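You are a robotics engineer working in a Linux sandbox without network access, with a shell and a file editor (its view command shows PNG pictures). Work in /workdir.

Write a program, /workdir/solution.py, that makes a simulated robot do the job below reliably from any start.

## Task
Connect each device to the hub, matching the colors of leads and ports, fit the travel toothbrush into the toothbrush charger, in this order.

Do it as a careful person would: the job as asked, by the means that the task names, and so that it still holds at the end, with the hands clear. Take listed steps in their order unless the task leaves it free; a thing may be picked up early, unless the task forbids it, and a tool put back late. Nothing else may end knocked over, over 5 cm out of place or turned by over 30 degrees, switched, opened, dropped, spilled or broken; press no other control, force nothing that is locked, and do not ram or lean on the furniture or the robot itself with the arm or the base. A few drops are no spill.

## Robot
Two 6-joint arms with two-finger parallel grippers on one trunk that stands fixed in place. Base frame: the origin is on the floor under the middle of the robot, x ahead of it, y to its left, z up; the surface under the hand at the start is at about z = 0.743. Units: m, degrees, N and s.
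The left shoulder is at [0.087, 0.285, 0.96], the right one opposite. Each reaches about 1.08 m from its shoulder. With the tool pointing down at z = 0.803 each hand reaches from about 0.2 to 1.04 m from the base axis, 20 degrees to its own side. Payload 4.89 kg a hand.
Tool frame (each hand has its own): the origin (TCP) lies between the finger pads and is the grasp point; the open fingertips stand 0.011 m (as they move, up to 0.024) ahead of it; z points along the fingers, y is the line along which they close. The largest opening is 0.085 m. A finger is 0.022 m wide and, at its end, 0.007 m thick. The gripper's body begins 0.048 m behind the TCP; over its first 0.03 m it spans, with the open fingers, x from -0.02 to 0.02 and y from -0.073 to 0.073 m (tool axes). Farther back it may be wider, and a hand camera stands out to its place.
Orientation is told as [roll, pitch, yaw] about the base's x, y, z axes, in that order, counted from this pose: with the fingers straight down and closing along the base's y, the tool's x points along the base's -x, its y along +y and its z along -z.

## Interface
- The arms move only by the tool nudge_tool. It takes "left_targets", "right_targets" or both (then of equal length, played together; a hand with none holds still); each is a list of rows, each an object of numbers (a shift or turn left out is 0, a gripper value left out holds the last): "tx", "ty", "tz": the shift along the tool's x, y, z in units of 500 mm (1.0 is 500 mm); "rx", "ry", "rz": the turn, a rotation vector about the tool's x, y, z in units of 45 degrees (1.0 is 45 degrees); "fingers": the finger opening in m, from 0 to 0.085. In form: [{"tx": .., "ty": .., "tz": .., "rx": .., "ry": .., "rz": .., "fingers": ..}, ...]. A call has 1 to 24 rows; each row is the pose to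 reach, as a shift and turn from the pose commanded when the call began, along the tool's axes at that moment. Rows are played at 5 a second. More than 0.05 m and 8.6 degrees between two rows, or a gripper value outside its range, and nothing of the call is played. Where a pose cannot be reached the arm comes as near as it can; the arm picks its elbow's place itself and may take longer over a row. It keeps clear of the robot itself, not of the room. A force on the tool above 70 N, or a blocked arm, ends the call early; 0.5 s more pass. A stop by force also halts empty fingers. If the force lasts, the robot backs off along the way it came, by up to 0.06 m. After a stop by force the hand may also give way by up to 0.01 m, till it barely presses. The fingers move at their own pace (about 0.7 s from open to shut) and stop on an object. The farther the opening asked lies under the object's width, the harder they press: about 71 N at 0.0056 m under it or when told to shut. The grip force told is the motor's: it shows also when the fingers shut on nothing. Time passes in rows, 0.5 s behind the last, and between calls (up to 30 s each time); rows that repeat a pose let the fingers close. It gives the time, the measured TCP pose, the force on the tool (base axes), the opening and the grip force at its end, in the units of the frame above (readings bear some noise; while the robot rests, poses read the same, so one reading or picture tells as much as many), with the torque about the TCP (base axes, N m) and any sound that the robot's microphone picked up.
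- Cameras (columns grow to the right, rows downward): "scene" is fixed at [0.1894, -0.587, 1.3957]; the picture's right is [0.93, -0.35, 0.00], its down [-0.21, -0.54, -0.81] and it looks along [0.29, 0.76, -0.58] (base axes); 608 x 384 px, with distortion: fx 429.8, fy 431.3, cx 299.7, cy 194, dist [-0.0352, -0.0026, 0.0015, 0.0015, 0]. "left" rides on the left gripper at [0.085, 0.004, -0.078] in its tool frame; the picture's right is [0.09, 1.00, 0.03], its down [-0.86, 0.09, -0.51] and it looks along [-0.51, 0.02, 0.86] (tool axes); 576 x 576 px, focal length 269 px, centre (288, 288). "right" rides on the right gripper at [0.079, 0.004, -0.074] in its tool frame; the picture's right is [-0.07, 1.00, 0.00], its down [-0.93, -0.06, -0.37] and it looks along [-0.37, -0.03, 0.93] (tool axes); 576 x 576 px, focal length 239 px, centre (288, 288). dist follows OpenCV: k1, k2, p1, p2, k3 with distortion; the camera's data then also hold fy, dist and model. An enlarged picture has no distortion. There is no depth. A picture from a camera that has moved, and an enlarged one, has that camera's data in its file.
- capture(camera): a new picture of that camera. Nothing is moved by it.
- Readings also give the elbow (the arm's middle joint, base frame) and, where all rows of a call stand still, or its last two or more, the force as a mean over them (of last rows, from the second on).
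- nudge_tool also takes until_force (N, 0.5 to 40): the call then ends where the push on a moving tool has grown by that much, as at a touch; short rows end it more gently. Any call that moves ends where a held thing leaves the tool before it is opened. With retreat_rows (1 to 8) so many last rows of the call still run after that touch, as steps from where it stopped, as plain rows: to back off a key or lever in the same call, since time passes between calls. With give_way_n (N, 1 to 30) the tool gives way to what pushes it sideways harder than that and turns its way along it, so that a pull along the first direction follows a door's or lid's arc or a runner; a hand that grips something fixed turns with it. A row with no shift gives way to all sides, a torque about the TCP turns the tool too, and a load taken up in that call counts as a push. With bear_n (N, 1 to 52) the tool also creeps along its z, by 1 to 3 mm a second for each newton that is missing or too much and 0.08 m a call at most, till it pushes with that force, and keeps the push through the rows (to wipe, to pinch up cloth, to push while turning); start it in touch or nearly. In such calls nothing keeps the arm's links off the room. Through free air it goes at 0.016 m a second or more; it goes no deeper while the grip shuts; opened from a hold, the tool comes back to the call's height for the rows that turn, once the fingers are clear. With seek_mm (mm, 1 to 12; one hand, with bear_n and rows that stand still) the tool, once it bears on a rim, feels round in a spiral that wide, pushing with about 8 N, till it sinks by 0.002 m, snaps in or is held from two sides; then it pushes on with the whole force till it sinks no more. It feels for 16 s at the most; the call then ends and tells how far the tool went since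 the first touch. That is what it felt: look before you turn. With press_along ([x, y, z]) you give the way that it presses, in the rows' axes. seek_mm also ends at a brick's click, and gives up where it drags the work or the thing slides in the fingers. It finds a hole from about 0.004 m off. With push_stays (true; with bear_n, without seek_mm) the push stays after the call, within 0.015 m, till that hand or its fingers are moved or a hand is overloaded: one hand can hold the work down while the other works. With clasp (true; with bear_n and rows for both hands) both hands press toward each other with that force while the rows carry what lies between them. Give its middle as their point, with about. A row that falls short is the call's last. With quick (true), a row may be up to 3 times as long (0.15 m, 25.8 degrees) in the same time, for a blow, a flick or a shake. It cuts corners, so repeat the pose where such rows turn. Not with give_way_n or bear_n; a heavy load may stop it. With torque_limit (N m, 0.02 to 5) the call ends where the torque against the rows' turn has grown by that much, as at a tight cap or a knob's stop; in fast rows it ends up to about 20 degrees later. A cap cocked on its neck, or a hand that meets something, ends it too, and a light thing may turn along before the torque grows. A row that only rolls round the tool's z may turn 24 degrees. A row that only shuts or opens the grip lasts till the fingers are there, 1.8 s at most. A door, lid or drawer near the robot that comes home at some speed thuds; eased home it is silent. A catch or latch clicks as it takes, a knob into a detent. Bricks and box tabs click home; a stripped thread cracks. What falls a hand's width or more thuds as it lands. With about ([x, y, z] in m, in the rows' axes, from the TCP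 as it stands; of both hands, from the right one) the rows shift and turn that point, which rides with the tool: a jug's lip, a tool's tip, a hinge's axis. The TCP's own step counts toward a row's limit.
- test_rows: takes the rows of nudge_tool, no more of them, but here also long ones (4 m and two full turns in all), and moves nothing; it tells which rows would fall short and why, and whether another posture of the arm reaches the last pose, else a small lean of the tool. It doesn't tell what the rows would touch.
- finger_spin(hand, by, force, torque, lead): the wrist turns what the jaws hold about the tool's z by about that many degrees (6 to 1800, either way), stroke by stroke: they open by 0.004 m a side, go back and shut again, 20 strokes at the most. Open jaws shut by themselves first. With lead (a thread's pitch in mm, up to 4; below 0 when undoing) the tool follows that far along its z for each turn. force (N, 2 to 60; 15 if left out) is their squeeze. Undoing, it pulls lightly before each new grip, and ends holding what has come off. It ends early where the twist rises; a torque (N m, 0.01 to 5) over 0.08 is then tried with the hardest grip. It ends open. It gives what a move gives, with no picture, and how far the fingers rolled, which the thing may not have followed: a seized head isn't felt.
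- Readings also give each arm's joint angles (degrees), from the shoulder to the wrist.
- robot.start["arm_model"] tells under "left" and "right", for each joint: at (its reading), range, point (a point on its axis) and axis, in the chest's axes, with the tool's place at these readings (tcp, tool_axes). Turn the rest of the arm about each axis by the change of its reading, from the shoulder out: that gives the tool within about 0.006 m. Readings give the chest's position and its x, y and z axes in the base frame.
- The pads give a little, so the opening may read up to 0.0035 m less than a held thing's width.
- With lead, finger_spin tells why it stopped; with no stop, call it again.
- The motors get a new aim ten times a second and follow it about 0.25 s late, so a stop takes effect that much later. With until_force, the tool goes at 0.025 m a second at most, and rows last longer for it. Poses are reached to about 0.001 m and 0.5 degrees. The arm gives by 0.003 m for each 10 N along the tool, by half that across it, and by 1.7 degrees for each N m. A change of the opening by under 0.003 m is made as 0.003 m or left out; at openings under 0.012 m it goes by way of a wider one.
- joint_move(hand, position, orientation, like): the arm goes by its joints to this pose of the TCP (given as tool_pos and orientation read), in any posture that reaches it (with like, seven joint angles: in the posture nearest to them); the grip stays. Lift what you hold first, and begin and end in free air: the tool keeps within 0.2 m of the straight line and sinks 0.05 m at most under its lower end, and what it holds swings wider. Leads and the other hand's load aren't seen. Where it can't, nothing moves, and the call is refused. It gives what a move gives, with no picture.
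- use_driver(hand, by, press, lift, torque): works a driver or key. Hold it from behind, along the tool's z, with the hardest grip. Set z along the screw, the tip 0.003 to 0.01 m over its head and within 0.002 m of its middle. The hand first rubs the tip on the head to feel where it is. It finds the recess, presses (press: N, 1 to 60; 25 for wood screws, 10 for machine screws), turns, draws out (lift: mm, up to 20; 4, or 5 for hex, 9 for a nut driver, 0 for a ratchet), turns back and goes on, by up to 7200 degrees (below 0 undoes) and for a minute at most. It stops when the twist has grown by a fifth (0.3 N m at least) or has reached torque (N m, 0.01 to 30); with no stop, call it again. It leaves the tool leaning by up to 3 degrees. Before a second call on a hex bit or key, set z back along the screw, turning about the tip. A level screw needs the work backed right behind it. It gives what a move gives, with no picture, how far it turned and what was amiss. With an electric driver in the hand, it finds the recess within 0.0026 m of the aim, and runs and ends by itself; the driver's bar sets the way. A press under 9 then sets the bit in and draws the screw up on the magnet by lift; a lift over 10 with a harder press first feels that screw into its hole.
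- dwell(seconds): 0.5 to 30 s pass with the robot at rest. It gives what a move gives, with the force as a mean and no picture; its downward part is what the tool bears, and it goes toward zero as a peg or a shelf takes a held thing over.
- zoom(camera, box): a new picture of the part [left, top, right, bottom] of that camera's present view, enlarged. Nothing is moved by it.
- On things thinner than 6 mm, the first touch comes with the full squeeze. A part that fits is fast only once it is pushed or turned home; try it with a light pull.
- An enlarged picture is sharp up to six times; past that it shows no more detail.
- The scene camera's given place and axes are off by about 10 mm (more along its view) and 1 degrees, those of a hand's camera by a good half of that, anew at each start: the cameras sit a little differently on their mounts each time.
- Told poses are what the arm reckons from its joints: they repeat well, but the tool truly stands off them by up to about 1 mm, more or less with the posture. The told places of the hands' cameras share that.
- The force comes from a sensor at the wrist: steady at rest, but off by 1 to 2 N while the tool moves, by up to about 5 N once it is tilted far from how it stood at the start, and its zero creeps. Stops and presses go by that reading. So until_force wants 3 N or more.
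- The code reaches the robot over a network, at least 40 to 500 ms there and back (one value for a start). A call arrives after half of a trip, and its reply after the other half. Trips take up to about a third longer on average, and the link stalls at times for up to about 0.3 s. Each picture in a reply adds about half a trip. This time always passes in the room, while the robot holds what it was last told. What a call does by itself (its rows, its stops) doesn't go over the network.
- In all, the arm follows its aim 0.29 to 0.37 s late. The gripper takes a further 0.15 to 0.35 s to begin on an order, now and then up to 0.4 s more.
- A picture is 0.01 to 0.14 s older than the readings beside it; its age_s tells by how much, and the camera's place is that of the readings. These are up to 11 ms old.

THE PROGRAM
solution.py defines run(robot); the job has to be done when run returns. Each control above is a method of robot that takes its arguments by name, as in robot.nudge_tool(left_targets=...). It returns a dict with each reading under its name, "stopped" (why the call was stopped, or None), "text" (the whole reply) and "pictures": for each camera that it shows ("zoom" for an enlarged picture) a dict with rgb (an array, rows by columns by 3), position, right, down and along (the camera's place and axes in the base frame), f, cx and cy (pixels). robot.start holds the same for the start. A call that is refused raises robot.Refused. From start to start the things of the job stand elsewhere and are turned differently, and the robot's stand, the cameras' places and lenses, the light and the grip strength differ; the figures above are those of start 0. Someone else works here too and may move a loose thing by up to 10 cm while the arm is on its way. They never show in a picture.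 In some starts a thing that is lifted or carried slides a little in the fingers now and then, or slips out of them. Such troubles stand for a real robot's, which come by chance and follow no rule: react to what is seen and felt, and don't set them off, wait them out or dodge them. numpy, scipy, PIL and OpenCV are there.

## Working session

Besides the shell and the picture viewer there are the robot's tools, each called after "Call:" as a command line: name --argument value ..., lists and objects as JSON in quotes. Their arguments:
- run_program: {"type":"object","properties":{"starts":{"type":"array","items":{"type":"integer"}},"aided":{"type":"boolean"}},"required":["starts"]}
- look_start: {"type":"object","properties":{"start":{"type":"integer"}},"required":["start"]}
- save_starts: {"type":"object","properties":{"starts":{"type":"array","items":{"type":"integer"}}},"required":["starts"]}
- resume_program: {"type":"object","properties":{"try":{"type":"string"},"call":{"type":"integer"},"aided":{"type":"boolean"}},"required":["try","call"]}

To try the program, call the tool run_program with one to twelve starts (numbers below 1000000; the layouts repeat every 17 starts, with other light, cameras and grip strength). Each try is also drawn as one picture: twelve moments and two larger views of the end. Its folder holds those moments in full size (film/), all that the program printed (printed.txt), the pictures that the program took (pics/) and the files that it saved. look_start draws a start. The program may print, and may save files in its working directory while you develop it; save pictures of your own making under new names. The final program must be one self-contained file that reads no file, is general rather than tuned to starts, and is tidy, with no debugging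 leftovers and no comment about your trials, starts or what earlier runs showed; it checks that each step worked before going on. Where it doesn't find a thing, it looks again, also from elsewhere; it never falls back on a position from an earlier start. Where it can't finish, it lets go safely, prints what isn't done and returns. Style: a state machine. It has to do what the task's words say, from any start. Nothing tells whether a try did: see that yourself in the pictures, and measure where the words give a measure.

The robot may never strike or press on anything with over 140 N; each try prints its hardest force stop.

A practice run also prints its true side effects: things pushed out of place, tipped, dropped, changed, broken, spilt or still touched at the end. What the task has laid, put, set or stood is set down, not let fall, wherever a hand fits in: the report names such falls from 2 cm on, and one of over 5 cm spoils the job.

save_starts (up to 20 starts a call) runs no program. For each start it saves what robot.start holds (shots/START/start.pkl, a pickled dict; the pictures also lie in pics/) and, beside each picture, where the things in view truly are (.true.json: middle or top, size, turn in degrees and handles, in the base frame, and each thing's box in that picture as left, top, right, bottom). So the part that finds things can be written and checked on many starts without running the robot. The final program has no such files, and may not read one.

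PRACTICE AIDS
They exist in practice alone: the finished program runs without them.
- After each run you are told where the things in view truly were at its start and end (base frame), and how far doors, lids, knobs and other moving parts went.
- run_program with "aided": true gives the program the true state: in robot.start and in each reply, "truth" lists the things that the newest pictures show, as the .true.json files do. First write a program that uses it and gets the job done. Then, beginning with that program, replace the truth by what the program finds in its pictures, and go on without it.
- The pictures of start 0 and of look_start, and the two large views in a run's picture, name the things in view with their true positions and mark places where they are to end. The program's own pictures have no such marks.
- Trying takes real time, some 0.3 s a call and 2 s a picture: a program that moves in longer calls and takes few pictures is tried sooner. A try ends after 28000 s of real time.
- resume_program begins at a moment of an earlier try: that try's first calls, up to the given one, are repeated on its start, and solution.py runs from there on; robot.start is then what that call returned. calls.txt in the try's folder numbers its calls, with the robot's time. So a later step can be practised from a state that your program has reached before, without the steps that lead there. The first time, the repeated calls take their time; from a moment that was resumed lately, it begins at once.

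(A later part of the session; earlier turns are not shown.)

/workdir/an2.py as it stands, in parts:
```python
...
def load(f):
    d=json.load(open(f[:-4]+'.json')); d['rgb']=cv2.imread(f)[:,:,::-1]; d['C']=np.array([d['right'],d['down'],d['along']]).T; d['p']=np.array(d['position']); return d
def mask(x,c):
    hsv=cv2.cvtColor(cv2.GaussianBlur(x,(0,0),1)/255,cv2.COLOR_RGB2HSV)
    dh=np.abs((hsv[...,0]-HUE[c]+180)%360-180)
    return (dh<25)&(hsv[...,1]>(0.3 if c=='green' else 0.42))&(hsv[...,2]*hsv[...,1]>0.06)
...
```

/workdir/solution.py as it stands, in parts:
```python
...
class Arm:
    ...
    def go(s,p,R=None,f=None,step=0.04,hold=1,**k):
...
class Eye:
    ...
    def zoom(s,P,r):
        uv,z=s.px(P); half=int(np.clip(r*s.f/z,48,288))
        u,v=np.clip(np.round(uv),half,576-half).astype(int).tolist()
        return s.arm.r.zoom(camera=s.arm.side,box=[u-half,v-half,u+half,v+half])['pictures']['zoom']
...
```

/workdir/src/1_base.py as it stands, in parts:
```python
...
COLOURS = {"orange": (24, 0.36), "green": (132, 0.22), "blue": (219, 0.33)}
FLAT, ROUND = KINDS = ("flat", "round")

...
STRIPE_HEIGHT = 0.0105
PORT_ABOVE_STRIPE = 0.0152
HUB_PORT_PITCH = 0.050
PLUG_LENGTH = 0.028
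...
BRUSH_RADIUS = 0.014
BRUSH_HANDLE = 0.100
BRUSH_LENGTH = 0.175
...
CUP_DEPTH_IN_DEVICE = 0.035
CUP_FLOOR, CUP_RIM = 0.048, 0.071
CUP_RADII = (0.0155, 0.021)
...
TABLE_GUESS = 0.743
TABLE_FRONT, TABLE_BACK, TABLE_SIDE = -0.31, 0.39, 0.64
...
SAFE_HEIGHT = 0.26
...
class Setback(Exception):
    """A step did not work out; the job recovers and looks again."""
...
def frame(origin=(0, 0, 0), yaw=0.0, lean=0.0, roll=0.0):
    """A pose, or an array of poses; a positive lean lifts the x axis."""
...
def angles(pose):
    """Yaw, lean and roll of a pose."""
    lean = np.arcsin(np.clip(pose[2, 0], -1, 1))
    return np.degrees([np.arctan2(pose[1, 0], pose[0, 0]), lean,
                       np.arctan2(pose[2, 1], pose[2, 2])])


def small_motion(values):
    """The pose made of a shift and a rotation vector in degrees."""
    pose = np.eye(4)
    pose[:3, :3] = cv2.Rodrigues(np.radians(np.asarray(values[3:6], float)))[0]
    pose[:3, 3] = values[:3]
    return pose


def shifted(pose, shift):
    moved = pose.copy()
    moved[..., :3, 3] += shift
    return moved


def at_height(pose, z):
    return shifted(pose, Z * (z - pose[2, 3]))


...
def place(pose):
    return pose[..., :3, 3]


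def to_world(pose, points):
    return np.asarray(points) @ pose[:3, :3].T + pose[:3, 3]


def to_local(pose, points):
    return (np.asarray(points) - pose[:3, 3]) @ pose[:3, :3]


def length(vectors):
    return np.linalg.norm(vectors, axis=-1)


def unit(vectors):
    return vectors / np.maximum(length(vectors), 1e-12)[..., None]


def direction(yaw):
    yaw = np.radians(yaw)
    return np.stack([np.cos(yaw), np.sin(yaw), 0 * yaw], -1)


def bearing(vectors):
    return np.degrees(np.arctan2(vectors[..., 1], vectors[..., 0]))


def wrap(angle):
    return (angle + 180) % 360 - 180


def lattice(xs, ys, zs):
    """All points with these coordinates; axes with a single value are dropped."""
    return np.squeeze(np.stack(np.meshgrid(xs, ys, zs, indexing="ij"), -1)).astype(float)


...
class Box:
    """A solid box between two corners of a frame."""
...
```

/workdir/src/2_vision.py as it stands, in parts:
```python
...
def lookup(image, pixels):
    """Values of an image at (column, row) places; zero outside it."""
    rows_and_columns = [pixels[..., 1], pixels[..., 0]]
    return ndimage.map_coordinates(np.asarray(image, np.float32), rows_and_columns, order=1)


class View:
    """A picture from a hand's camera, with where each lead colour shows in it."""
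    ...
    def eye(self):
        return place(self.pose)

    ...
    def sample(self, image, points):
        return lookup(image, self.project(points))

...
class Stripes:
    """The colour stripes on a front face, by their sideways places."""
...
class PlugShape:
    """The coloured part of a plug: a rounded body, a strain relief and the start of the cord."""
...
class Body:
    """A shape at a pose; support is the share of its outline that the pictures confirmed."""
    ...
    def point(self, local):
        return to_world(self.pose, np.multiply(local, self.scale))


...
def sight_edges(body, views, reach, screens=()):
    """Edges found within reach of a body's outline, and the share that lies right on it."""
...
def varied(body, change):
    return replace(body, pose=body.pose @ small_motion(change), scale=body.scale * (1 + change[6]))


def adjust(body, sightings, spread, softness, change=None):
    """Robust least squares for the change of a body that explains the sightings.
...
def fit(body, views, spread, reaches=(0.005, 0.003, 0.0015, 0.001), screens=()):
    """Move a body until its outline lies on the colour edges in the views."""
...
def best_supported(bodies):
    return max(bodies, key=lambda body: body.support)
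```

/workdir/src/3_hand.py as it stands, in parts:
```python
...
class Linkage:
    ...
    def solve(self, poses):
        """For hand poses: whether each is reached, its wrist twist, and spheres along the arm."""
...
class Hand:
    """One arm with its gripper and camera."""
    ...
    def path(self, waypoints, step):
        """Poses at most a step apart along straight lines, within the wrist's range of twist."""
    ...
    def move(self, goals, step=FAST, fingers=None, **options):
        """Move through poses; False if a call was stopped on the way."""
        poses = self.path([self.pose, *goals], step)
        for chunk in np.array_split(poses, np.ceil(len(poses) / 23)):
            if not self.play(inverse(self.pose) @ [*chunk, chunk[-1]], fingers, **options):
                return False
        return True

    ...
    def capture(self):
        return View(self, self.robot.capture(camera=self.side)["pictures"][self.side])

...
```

View /workdir/v/t.png

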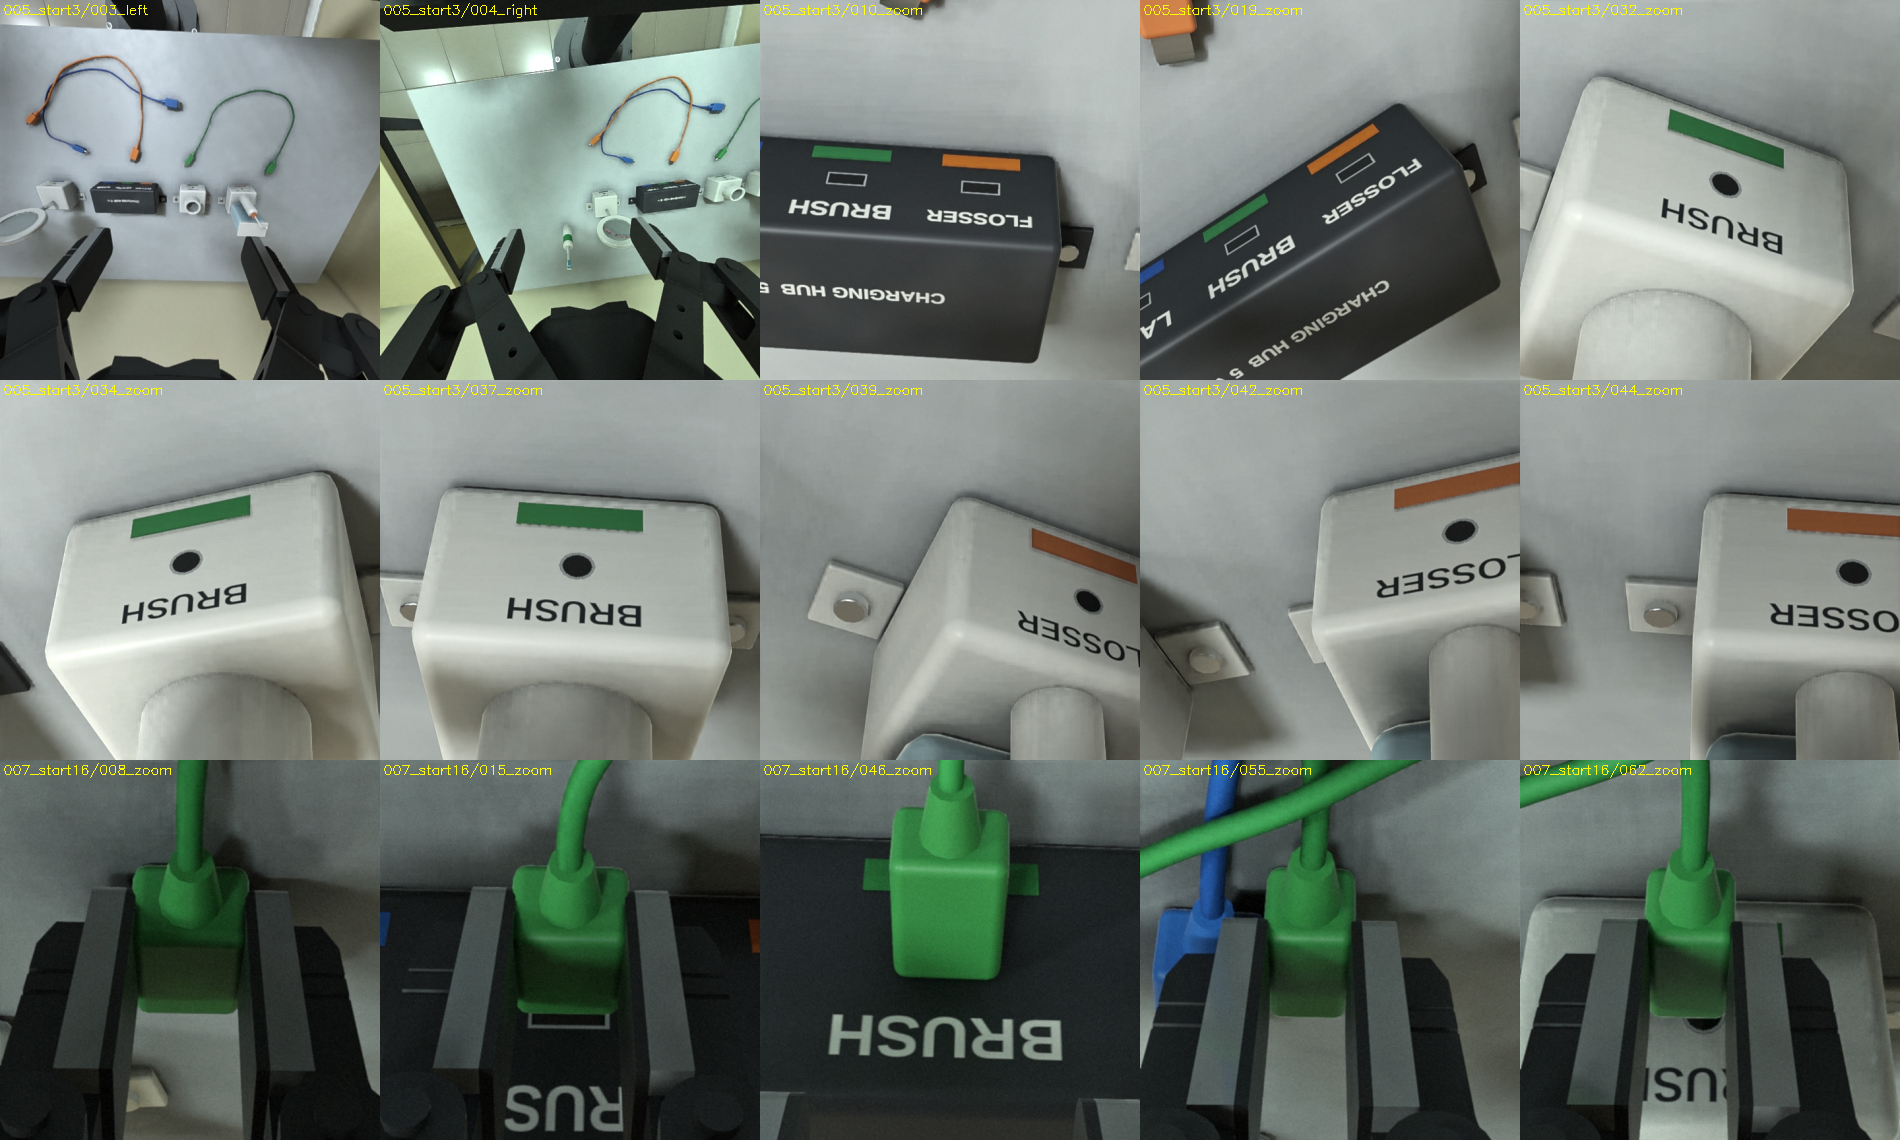

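```bash
cd /workdir && cat >> src/2_vision.py <<'EOF'

class Chart:
    """A level grid of points on which pictures are laid out flat and searched for patterns."""

    def __init__(self, pose, xs, ys, cell):
        self.pose, self.cell = pose @ frame((xs[0], ys[0], 0)), cell
        self.points = to_world(pose, lattice(np.arange(*xs, cell), np.arange(*ys, cell), 0))

    def read(self, image, points):
        return lookup(image, to_local(self.pose, points)[..., 1::-1] / self.cell)

    def match(self, image, patches, yaw):
        """Weighted sum of an image's means over rectangles (x range, y range, weight)."""
        reach = max(np.hypot(np.abs(xs).max(), np.abs(ys).max()) for xs, ys, _ in patches)
        steps = self.cell * np.arange(-np.ceil(reach / self.cell), np.ceil(reach / self.cell) + 1)
        x, y, _ = np.moveaxis(to_local(frame(yaw=yaw), lattice(steps, steps, 0)), 2, 0)
        kernel = np.zeros(x.shape, np.float32)
        for xs, ys, weight in patches:
            depth = np.min([x - xs[0], xs[1] - x, y - ys[0], ys[1] - y], 0)
            cover = np.clip(depth / self.cell + 0.5, 0, 1)
            kernel += weight * cover / cover.sum()
        return cv2.filter2D(image.astype(np.float32), -1, kernel, borderType=cv2.BORDER_CONSTANT)

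    def peaks(self, scores, least, apart, yaws=0.0):
        """Scores and poses of the highest points that lie apart, best first."""
        scores, yaws, found = scores.copy(), np.broadcast_to(yaws, scores.shape), []
        while scores.max() > least and len(found) < 8:
            index = np.unravel_index(scores.argmax(), scores.shape)
            pose = frame(self.points[index], angles(self.pose)[0] + yaws[index])
            found.append(Match(float(scores[index]), pose))
            scores[length(self.points - self.points[index]) < apart] = least
        return found

    def search(self, layers, yaws, least, apart):
        """Where a pattern fits that consists of patches in several images."""
        scores = np.array([sum(self.match(image, patches, yaw) for image, patches in layers)
                           for yaw in yaws])
        return self.peaks(scores.max(0), least, apart, np.asarray(yaws)[scores.argmax(0)])


@dataclass(order=True)
class Match:
    score: float
    pose: np.ndarray = field(compare=False)

EOF
cat > src/4_scene.py <<'EOF'
# ------------------------------------------------------------------------------------ scene

HUB_SOLIDS = [((0, -0.078, 0), (0.072, 0.078, 0.056)),
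              ((0.02, -0.097, 0), (0.05, 0.097, 0.005))]
BASE_SOLIDS = [((0, -0.035, 0), (0.07, 0.035, 0.048)),
               ((0.024, -0.053, 0), (0.046, 0.053, 0.005))]
CUP_SOLIDS = [((0.014, -0.021, 0), (0.056, 0.021, CUP_RIM))]
# Room for whichever other device it is: a handle with a nozzle, a tank or a mirror.
DEVICE_SOLIDS = [((0.005, -0.012, 0), (0.03, 0.012, 0.126)),
                 ((0.002, -0.005, 0.12), (0.022, 0.005, 0.191)),
                 ((0.031, -0.031, 0), (0.07, 0.031, 0.141)),
                 ((0.034, -0.048, 0.09), (0.06, 0.048, 0.191))]
WALL_SOLIDS = [((TABLE_BACK, -2, -1), (2, 2, 2)),
               ((-2, TABLE_SIDE + 0.05, -1), (2, 2, 2))]
TRUNK = Box(np.eye(4), (-0.3, -0.3, 0), (0.13, 0.3, 1.15))


@dataclass
class Scene:
    """What is known of the table and the things on it; plugs go by colour and kind."""
    hub: Body = None
    devices: dict = field(default_factory=dict)
    charger: Body = None
    brush: Body = None
    plugs: dict = field(default_factory=dict)
    cords: dict = field(default_factory=dict)
    seated: set = field(default_factory=set)

    @staticmethod
    def footing(device):
        return device.pose @ frame(-Z * STRIPE_HEIGHT * device.scale)

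    @property
    def row(self):
        return self.footing(self.hub)

    @property
    def table(self):
        return self.row[2, 3] if self.hub else TABLE_GUESS

    @property
    def facing(self):
        return angles(self.row)[0] if self.hub else 0.0

    @property
    def loose(self):
        return [key for key in PLUGS if key not in self.seated]

    def socket_owner(self, key):
        colour, kind = key
        return self.hub if kind == FLAT else self.devices[colour]

    def seated_plug(self, key):
        """A plug as it sits when it is home in its port."""
        owner = self.socket_owner(key)
        middle = np.array([-PLUG_LENGTH / 2, owner.shape.places[key[0]], PORT_ABOVE_STRIPE])
        return Body(PlugShape(*key), owner.pose @ frame(middle * owner.scale), owner.scale)

    def cup(self, height, device=None):
        """A point on the axis of the charger's cup."""
        return (device or self.charger).point((CUP_DEPTH_IN_DEVICE, 0, height - STRIPE_HEIGHT))

    def fixtures(self):
        """The hub and the devices, which are screwed to the table."""
        parts = [(self.hub, HUB_SOLIDS)] if self.hub else []
        parts += [(device, BASE_SOLIDS + (CUP_SOLIDS if device is self.charger else DEVICE_SOLIDS))
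                  for device in self.devices.values()]
        return [Box(self.footing(body), low, high, body.scale)
                for body, solids in parts for low, high in solids]

    def brush_solids(self):
        if self.brush is None:
            return []
        return [Box(self.brush.pose, (-r, -r, 0), (r, r, top), self.brush.scale)
                for r, top in ((BRUSH_RADIUS, BRUSH_HANDLE + 0.01), (0.009, BRUSH_LENGTH))]

    def room(self):
        walls = [Box(self.row, low, high) for low, high in WALL_SOLIDS] if self.hub else []
        return [TRUNK] + walls + self.fixtures()

    def obstacles(self):
        return self.room() + self.brush_solids()


def gap_to(boxes, points):
    return np.min([box.distance(points) for box in boxes], 0)


def line_of_sight(yaw, slant):
    """The direction that slants from straight down toward a bearing."""
    return direction(yaw) * np.sin(np.radians(slant)) - Z * np.cos(np.radians(slant))


class Pilot:
    """Moves one hand at a time, clear of the other and of what stands on the table."""

    def __init__(self, robot, scene):
        self.scene = scene
        self.hands = [Hand(robot, "left"), Hand(robot, "right")]

    def by_nearness(self, *points):
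        """Both hands, first the one that has the shorter reach to these points."""
        return sorted(self.hands, key=lambda hand: length(points - hand.linkage.base).max())

    def clearance(self, hand, poses, opening, boxes=None, load=()):
        """For each pose, the gap between arm and obstacles; -1 where it is out of reach."""
        poses = np.reshape(poses, (-1, 4, 4))
        reached, _, arm = hand.linkage.solve(poses)
        spheres = np.vstack([hand.spheres(opening), *load])
        centres = spheres[:, :3] @ poses[:, :3, :3].transpose(0, 2, 1) + place(poses)[:, None]
        radii = np.r_[spheres[:, 3], np.full(arm.shape[1], hand.ARM_RADIUS)]
        gaps = gap_to(boxes or self.scene.obstacles(), np.hstack([centres, arm])) - radii
        return np.where(reached, gaps.min(1), -1)

    def clearest(self, hand, routes, opening, boxes=None, load=()):
        """The route that keeps best off the obstacles, earlier ones preferred, and its gap."""
        gaps = [self.clearance(hand, hand.path(route, 0.012), opening, boxes, load)
                for route in routes]
        crowding = [np.sum(np.maximum(0.012 - gap, 0) ** 2) + 2e-6 * rank
                    for rank, gap in enumerate(gaps)]
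        best = int(np.argmin(crowding))
        return routes[best], gaps[best].min()

    def way_up(self, hand, pose, opening, boxes=None):
        """The clearest route from a pose up to the safe height, and its gap."""
        ahead, left = self.scene.row[:3, :2].T
        draws = [0.03 * pose[:3, 2], 0.02 * Z, 0.07 * pose[:3, 2]]
        swerves = [0 * Z, -0.04 * ahead, 0.03 * left, -0.03 * left, 0.04 * ahead]
        routes = []
        for swerve, draw in itertools.product(swerves, draws):
            free = shifted(pose, draw + swerve)
            top = max(self.scene.table + SAFE_HEIGHT, free[2, 3])
            routes.append([pose, shifted(pose, draw), free, at_height(free, top)])
        return self.clearest(hand, routes, opening, boxes)

    def rise(self, hand):
        height = self.scene.table + SAFE_HEIGHT
        if hand.pose[2, 3] > height - 0.01:
            return
        if self.scene.devices:
            hand.go(self.way_up(hand, hand.pose, hand.opening)[0][1:], 2 * SLOW)
        else:
            hand.go([at_height(hand.pose, height)])

    def park(self, hand):
        spot = self.scene.row @ frame((-0.12, 0.46 * hand.outward, 0.42))
        if length(place(hand.pose) - place(spot)) > 0.01:
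            self.rise(hand)
            hand.move([spot], fingers=FULLY_OPEN)

    def fly(self, hand, pose, fingers=FULLY_OPEN):
        """Go to a pose at or above the safe height, with the other hand out of the way."""
        for other in self.hands:
            if other is not hand and self.scene.hub:
                self.park(other)
        self.rise(hand)
        hand.move([pose], fingers=fingers)

    def vantages(self, hand, target, sight, yaw, lean, roll=0.0, height=SAFE_HEIGHT):
        """Poses, turned as given, from which the camera sees a target along a line of sight."""
        poses = frame(Z * (self.scene.table + height), yaw, lean, roll)
        eyes = place(poses @ hand.mount)
        return shifted(poses, target + sight * (eyes[..., 2:] - target[2]) / sight[2] - eyes)

    def look(self, hand, target, radius, sight, height=SAFE_HEIGHT):
        """An enlarged view of a target along a line of sight, or a steeper one if need be."""
        yaws, leans = np.meshgrid(self.scene.facing + np.arange(-180, 180, 15), (0, 12, 25, 35))
        for steepen in (0, 0.3, 0.8, 2):
            line = unit(sight - Z * steepen)
            poses = self.vantages(hand, target, line, yaws.ravel(), leans.ravel(), height=height)
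            ahead, aside, _ = np.degrees(np.arcsin(np.clip(line @ poses[:, :3, :3], -1, 1))).T
            turn = np.abs(wrap(yaws.ravel() - angles(hand.pose)[0]))
            effort = (turn + np.abs(wrap(yaws.ravel() - self.scene.facing))
                      + np.abs(ahead - 14) + 0.3 * leans.ravel())
            usable = (ahead > -8) & (ahead < 26) & (np.abs(aside) < 27)
            usable[usable] = self.clearance(hand, poses[usable], FULLY_OPEN) > 0.01
            if usable.any():
                self.fly(hand, poses[np.where(usable, effort, np.inf).argmin()])
                return hand.zoom(target, radius)
        raise Setback(f"the {hand.side} hand cannot get a view of {np.round(target, 2)}")

EOF
cat > src/5_find.py <<'EOF'
# ---------------------------------------------------------------------------- finding the row

LEVEL = 1e-4
CALIBRATION_VIEWS = [
    # Bearing and slant of the line of sight; yaw, lean and roll of the hand.
    (0, 30, 0, 5, 0), (-35, 40, -50, 25, 0), (-15, 40, 20, 25, -25), (0, 42, 0, 40, 0),
    (15, 40, -20, 25, 25), (35, 40, 50, 25, 0), (0, 40, 0, 25, 0),
]


def stripe_patches(y):
    bar = (y - 0.010, y + 0.010)
    return [((-0.0015, 0.0015), bar, 1), ((0.006, 0.012), bar, -1), ((-0.012, -0.006), bar, -0.4),
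            ((-0.003, 0.003), (y - 0.028, y - 0.021), -0.4),
            ((-0.003, 0.003), (y + 0.021, y + 0.028), -0.4)]


def match_stripes(view, chart, shape, yaws):
    """The best places for a set of stripes in a chart of one view."""
    layers = [(view.sample(view.mask[colour], chart.points) / len(shape.places), stripe_patches(y))
              for colour, y in shape.places.items()]
    return chart.search(layers, yaws, 0.45, 0.03)


def fit_stripes(body, view):
    """Stripes fitted to one view alone, from a place that may be off by a few centimetres."""
    chart = Chart(body.pose, (-0.05, 0.05), (-0.12, 0.12), 0.001)
    spread = (0.004, 0.004, 0.004, 2, 2, 3, 0.05)
    fits = [fit(replace(body, pose=match.pose), [view], spread)
            for match in match_stripes(view, chart, body.shape, (-3, 0, 3))[:1]]
    return best_supported(fits + [replace(body, support=0)])


def dark_spots(views):
    """Places on the table that are dark in all views over about the hub's size."""
    chart = Chart(frame(Z * (TABLE_GUESS + 0.03)), (0.35, 1.0), (-0.5, 0.5), 0.005)
    dark = np.min([view.sample(view.grey < 0.55 * np.percentile(view.grey, 70), chart.points)
                   for view in views], 0)
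    patches = [((-0.025, 0.025), (-0.06, 0.06), 1), ((-0.12, -0.08), (-0.06, 0.06), -1)]
    return chart.search([(dark, patches)], [0], 0.25, 0.12)


def find_hub(pilot, attempt):
    """The hub, roughly placed: a dark box with a stripe of each colour on its front."""
    ahead, lean = [(0.42, 15), (0.55, 5), (0.36, 25)][attempt % 3]
    for hand in pilot.hands:
        pilot.rise(hand)
    for hand in sorted(pilot.hands, key=lambda hand: -hand.pose[1, 3] * hand.outward):
        pilot.fly(hand, frame((ahead, 0.33 * hand.outward, TABLE_GUESS + 0.36),
                              -30 * hand.outward, lean))
    for spot in dark_spots([hand.capture() for hand in pilot.hands])[:3]:
        front = at_height(shifted(spot.pose, -0.03 * X), TABLE_GUESS + STRIPE_HEIGHT)
        hand = pilot.by_nearness(place(front))[attempt % 2]
        view = pilot.look(hand, place(front), 0.13, line_of_sight(0, 38))
        chart = Chart(front, (-0.08, 0.08), (-0.15, 0.15), 0.0015)
        shapes = [Stripes(dict(zip(order, HUB_PORT_PITCH * np.array([1, 0, -1]))))
                  for order in itertools.permutations(COLOURS)]
        found = [Body(shape, match.pose, support=match.score) for shape in shapes
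                 for match in match_stripes(view, chart, shape, np.arange(-30, 31, 3))]
        if found:
            hub = fit_stripes(best_supported(found), view)
            if hub.support > 0.5:
                return replace(hub, pose=frame(place(hub.pose), angles(hub.pose)[0]))
    raise Setback("the hub is not in sight")


def calibrate(pilot, hand):
    """Find how a camera sits on its hand from views of the hub; returns the hub as it sees it."""
    scene, sightings = pilot.scene, []
    hub, target = scene.hub, place(scene.hub.pose)
    for bearing_, slant, yaw, lean, roll in CALIBRATION_VIEWS:
        sight = line_of_sight(scene.facing + bearing_, slant)
        pilot.fly(hand, pilot.vantages(hand, target, sight, scene.facing + yaw, lean, roll))
        view = hand.zoom(target, 0.09)
        seen = fit_stripes(hub, view)
        if seen.support > 0.5:
            sightings += sight_edges(seen, [view], 0.0008)[0]
    if len({id(sighting.view) for sighting in sightings}) < len(CALIBRATION_VIEWS) - 2:
        raise Setback(f"the {hand.side} camera saw too little of the hub")
    spread = (0.03, 0.03, 0.03, LEVEL, LEVEL, 3, 0.05) + (0.008,) * 3 + (0.8,) * 3
    change = None
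    for softness in (0.01, 0.002, 0.0005):
        change = adjust(hub, sightings, spread, softness, change)
    hand.mount_error = hand.mount_error @ small_motion(change[7:])
    return varied(hub, change)


def measure_device(pilot, hand, guess):
    target, facing = place(guess.pose), pilot.scene.facing
    views = [pilot.look(hand, target, 0.04, line_of_sight(facing + yaw, 40)) for yaw in (-25, 25)]
    return fit(guess, views, (0.003, 0.005, 0.001, LEVEL, LEVEL, 0.3, 0.05))


def find_devices(pilot, attempt):
    """Add each device that stands in line with the hub, found by its stripe, to the scene."""
    scene = pilot.scene
    sight = line_of_sight(scene.facing + (0, 30, -30)[attempt % 3], 38)
    for distance, hand in itertools.product((0.235, 0.47), pilot.hands[::-1]):
        missing = [colour for colour in COLOURS if colour not in scene.devices]
        if not missing:
            return
        stretch = scene.hub.pose @ frame(Y * distance * hand.outward)
        view = pilot.look(hand, place(stretch), 0.14, sight)
        chart = Chart(stretch, (-0.04, 0.04), (-0.15, 0.15), 0.001)
        for colour in missing:
            shape = Stripes({colour: 0.0})
            for match in match_stripes(view, chart, shape, [0])[:2]:
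                if abs(to_local(scene.row, place(match.pose))[0]) < 0.015:
                    device = measure_device(pilot, hand, Body(shape, match.pose))
                    if device.support > 0.55:
                        scene.devices[colour] = device
                        break
    if len(scene.devices) < len(COLOURS):
        raise Setback("a device is not in sight")


def rim_contrast(view, centre, scale):
    """How strongly the edges of a cup's rim show all round a point."""
    radii = scale * np.arange(CUP_RADII[0] - 0.001, CUP_RADII[1] + 0.002, 0.0005)
    spokes = direction(np.arange(0, 360, 3))[:, None] * radii[:, None]
    grey = ndimage.uniform_filter1d(view.sample(view.grey, centre + spokes), 15, 0, mode="wrap")
    steps = np.abs(grey[:, 2:] - grey[:, :-2]).max(1) / (grey.mean() + 1)
    return np.percentile(steps, 25)


def find_charger(pilot, attempt):
    """The device that carries an open cup."""
    scene, contrast = pilot.scene, {}
    for colour, device in sorted(scene.devices.items(), key=lambda item: -item[1].pose[1, 3]):
        rim = scene.cup(CUP_RIM, device)
        sight = line_of_sight(scene.facing + 120 * attempt, 10)
        view = pilot.look(pilot.by_nearness(rim)[0], rim, 0.05, sight)
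        contrast[colour] = rim_contrast(view, rim, device.scale)
    DEBUG('rim', contrast)
    return scene.devices[max(contrast, key=contrast.get)]

EOF
sed -i 's/^FLAT, ROUND = KINDS = ("flat", "round")/FLAT, ROUND = KINDS = ("flat", "round")\nPLUGS = list(itertools.product(COLOURS, KINDS))/' src/1_base.py
cat > src/9_job.py <<'EOF'
def run(robot):
    scene = Scene()
    pilot = Pilot(robot, scene)
    DEBUG.watch(scene=scene, pilot=pilot)
    scene.hub = find_hub(pilot, 0)
    DEBUG('hub rough', scene.hub)
    first, second = pilot.hands
    scene.hub = calibrate(pilot, first)
    DEBUG('hub', scene.hub, first.mount_error)
    other = calibrate(pilot, second)
    second.bias = place(scene.hub.pose) - place(other.pose)
    DEBUG('hub2', other, second.mount_error, 'bias', second.bias * 1e3)
    find_devices(pilot, 0)
    for c, d in scene.devices.items():
        DEBUG(c, d, to_local(scene.row, place(d.pose)) * 1e3)
    scene.charger = find_charger(pilot, 0)
    DEBUG('cup', scene.cup(CUP_FLOOR) * 1e3, 'table', scene.table * 1e3)
    pilot.look(second, to_world(scene.row, (-0.14, 0, 0)), 0.27, line_of_sight(scene.facing, 8), 0.42)
    for hand in pilot.hands:
        pilot.park(hand)
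    for hand in pilot.hands:
        hand.zoom(to_world(scene.row, (-0.1, 0.33 * hand.outward, 0)), 0.28)
        hand.capture()
EOF
cat > dev_head.py <<'EOF'
import pickle as _pickle, time as _time, traceback as _tb
import numpy as _np
class _Debug:
    things = {}
    truth = {}
    n = 0
    t = 0
    def fmt(s, x):
        if hasattr(x, 'support'):
            return f"<{s.fmt(x.pose)} sc {x.scale:.3f} sup {x.support:.2f}>"
        if isinstance(x, _np.ndarray) and x.shape == (4, 4):
            return f"{_np.round(x[:3,3]*1e3,1).tolist()} ylr {_np.round(angles(x),1).tolist()}"
        if isinstance(x, _np.ndarray): return str(_np.round(x.astype(float), 2 if _np.abs(x).max(initial=0) > 1.5 else 4).tolist())
        if isinstance(x, dict): return '{' + ', '.join(f"{s.fmt(k)}: {s.fmt(v)}" for k, v in x.items()) + '}'
        if isinstance(x, (list, tuple)): return '(' + ' '.join(s.fmt(v) for v in x) + ')'
        if isinstance(x, (float, _np.floating)): return f"{x:.4g}"
        return str(x)
    def __call__(s, *a): print(f"[{s.n} {s.t:.0f}s]", *[s.fmt(x) for x in a], flush=True)
    def watch(s, **k): s.things.update(k)
    def true(s, name, body):
        t = s.truth.get(name if isinstance(name, str) else ' '.join(name) + ' plug')
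        if not t: return ''
        c = body.point((0, 0, BRUSH_LENGTH / 2)) if isinstance(name, str) else body.pose[:3, 3]
        return f"ERR {_np.round((c - t['centre'])*1e3,1).tolist()} {wrap(angles(body.pose)[0]-t['yaw']-90):.0f} tilt {t['tilt']}"
DEBUG = _Debug()
EOF
cat > dev_tail.py <<'EOF'

class _Recorder:
    def __init__(s, robot):
        s._r = robot; s.start = robot.start; s.Refused = robot.Refused
        s._f = None if getattr(robot, 'fake', False) else open('rec.pkl', 'wb')
        s._put('start', {}, robot.start)
    def _put(s, name, kw, rep):
        DEBUG.t = rep.get('time_s', DEBUG.t)
        for t in rep.get('truth') or []: DEBUG.truth[t['name']] = t
        if s._f:
            r = dict(rep); r['pictures'] = {k: dict(p, rgb=cv2.imencode('.png', p['rgb'], [cv2.IMWRITE_PNG_COMPRESSION, 1])[1].tobytes()) for k, p in (rep.get('pictures') or {}).items()}
            _pickle.dump((name, kw, r), s._f); s._f.flush()
        for line in rep.get('text', '').splitlines():
            if name != 'start' and not line.startswith(('left_', 'right_', 'chest', 'time_s')) and name not in ('zoom', 'capture'): DEBUG('   >>', line[:170])
    def __getattr__(s, name):
        def call(**kw):
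            DEBUG.n += 1
            rep = getattr(s._r, name)(**kw); s._put(name, kw, rep); return rep
        return call
_run = run
def run(robot):
    t0 = _time.process_time()
    try: _run(_Recorder(robot))
    except Exception: print(_tb.format_exc())
    DEBUG('cpu', _time.process_time() - t0)
EOF
cat > build.py <<'EOF'
import sys,glob,re
dev=len(sys.argv)>1
text='\n'.join(open(f).read().rstrip('\n')+'\n\n' for f in sorted(glob.glob('src/*.py'))).rstrip('\n')+'\n'
devtext=open('dev_head.py').read()+text+open('dev_tail.py').read()
open('devsol.py','w').write(devtext)
clean=''.join(l for l in text.splitlines(True) if not l.lstrip().startswith('DEBUG'))
if not (dev and sys.argv[1]=='only'): open('solution.py','w').write(devtext if dev else clean)
print(len(clean.splitlines()),'lines')
EOF
cat > replay.py <<'EOF'
import sys,pickle,numpy as np,cv2,glob
def records(run):
    f=open(glob.glob(f'runs/{run}/**/rec.pkl',recursive=True)[0],'rb')
    while True:
        try: yield pickle.load(f)
        except (EOFError,pickle.UnpicklingError): return
def decode(r):
    r=dict(r); r['pictures']={k:dict(p,rgb=cv2.imdecode(np.frombuffer(p['rgb'],np.uint8),1)) for k,p in r['pictures'].items()}; return r
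class End(BaseException): pass
class Fake:
    fake=True
    class Refused(Exception): pass
    def __init__(s,run,stop=None):
        s.it=records(run); s.start=decode(next(s.it)[2]); s.n=0; s.stop=stop
    def __getattr__(s,name):
        def call(**kw):
            s.n+=1
            if s.stop and s.n>s.stop: raise End('stop')
            rec=next(s.it,None)
            if rec is None or rec[0]!=name: raise End(f'diverged at {s.n}: {name} vs {rec and rec[0]}')
            return decode(rec[2])
        return call
def replay(run,stop=None):
    import devsol
    devsol.DEBUG.n=0; devsol.DEBUG.truth.clear()
    try: devsol.run(Fake(run,stop))
    except End as e: print(e)
    return devsol.DEBUG.things
if __name__=='__main__': replay(sys.argv[1],int(sys.argv[2]) if len(sys.argv)>2 else None)
EOF
cat > dry.py <<'EOF'
# kinematic dry run with old pictures, only to catch coding errors
import pickle,numpy as np,json,cv2,glob
from devsol import *
s=pickle.load(open('shots/3/start.pkl','rb'))
class R:
    start=s
r=R(); sc=Scene(); p=Pilot(r,sc)
def pic(f):
    d=json.load(open(f[:-3]+'json')); d={k:np.array(v) if isinstance(v,list) else v for k,v in d.items()}; d['rgb']=cv2.imread(f)[:,:,::-1]; return d
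vs=[View(p.hands[0],pic('runs/005_start3/pics/003_left.png')),View(p.hands[1],pic('runs/005_start3/pics/004_right.png'))]
sp=dark_spots(vs); DEBUG([(m.score,m.pose) for m in sp])
v=View(p.hands[0],pic('runs/005_start3/pics/010_zoom.png'))
front = at_height(shifted(sp[0].pose, -0.03 * X), TABLE_GUESS + STRIPE_HEIGHT)
chart = Chart(front, (-0.08, 0.08), (-0.15, 0.15), 0.0015)
shapes = [Stripes(dict(zip(order, HUB_PORT_PITCH * np.array([1, 0, -1])))) for order in itertools.permutations(COLOURS)]
found = [Body(shape, match.pose, support=match.score) for shape in shapes for match in match_stripes(v, chart, shape, np.arange(-30, 31, 3))]
DEBUG(found); hub=fit_stripes(best_supported(found), v); DEBUG(hub,hub.shape.places)
sc.hub=replace(hub, pose=frame(place(hub.pose), angles(hub.pose)[0]))
for h in p.hands:
    print(h.linkage.solve(h.pose[None])[:2],h.linkage.solve(h.pose[None])[2][0,-1], s[h.side+'_elbow'], s[h.side+'_joint angles'])
    for b,sl,y,l,ro in CALIBRATION_VIEWS:
        sight=line_of_sight(b,sl); P=p.vantages(h,place(hub.pose),sight,y,l,ro)
        DEBUG(P,np.degrees(np.arcsin(sight@P[:3,:3])),p.clearance(h,P,0.085))
EOF
python3 build.py dev && python3 dry.py
```

```text
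1005 lines
[0 0s] ((0.8091 [590.0, 50.0, 773.0] ylr [0.0, 0.0, 0.0]) (0.3474 [590.0, 170.0, 773.0] ylr [0.0, 0.0, 0.0]) (0.2989 [745.0, -40.0, 773.0] ylr [0.0, 0.0, 0.0]))
[0 0s] (<[544.5, 68.0, 753.5] ylr [3.0, 0.0, 0.0] sc 1.000 sup 0.67> <[541.5, 117.5, 753.5] ylr [3.0, 0.0, 0.0] sc 1.000 sup 0.67>)
[0 0s] <[544.7, 70.8, 752.9] ylr [2.8, -1.1, 0.4] sc 0.958 sup 0.99> {orange: 0.05, green: 0, blue: -0.05}
(array([ True]), array([-19.18278815])) [0.04472606 0.4145514  1.38468097] [0.047, 0.4082, 1.3849] [-19.2, -2.1, 0.0, 107.1, 105.0, 90.0, -19.1]
[0 0s] [447.1, 68.1, 1002.8] ylr [0.0, 5.0, 0.0] [25.0, 0.0, -65.0] [0.1409]
[0 0s] [413.9, 126.5, 1002.8] ylr [-50.0, 25.0, 0.0] [13.83, 9.58, -73.07] [0.0586]
[0 0s] [426.0, 133.2, 1002.8] ylr [20.0, 25.0, -25.0] [8.83, 3.06, -80.65] [0.0249]
[0 0s] [422.7, 68.1, 1002.8] ylr [0.0, 40.0, 0.0] [2.0, 0.0, -88.0] [0.0051]
[0 0s] [423.6, 3.0, 1002.8] ylr [-20.0, 25.0, 25.0] [8.83, -3.06, -80.65] [0.0442]
[0 0s] [418.1, 11.6, 1002.8] ylr [50.0, 25.0, 0.0] [13.83, -9.58, -73.07] [0.1033]
[0 0s] [409.8, 68.1, 1002.8] ylr [0.0, 25.0, 0.0] [15.0, 0.0, -75.0] [0.0374]
(array([ True]), array([-21.62249828])) [ 0.16945435 -0.37675387  1.3684282 ] [0.1669, -0.37, 1.3681] [21.6, 16.1, 0.0, 94.2, 110.3, 90.0, 21.6]
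[0 0s] [443.3, 70.4, 1002.8] ylr [0.0, 5.0, 0.0] [25.0, 0.0, -65.0] [0.1526]
[0 0s] [412.6, 130.5, 1002.8] ylr [-50.0, 25.0, 0.0] [13.83, 9.58, -73.07] [0.1156]
[0 0s] [421.6, 134.7, 1002.8] ylr [20.0, 25.0, -25.0] [8.83, 3.06, -80.65] [0.0587]
[0 0s] [419.3, 70.4, 1002.8] ylr [0.0, 40.0, 0.0] [2.0, 0.0, -88.0] [0.0141]
[0 0s] [421.2, 6.1, 1002.8] ylr [-20.0, 25.0, 25.0] [8.83, -3.06, -80.65] [0.0367]
[0 0s] [413.2, 10.5, 1002.8] ylr [50.0, 25.0, 0.0] [13.83, -9.58, -73.07] [0.0735]
[0 0s] [405.8, 70.4, 1002.8] ylr [0.0, 25.0, 0.0] [15.0, 0.0, -75.0] [0.0507]
```

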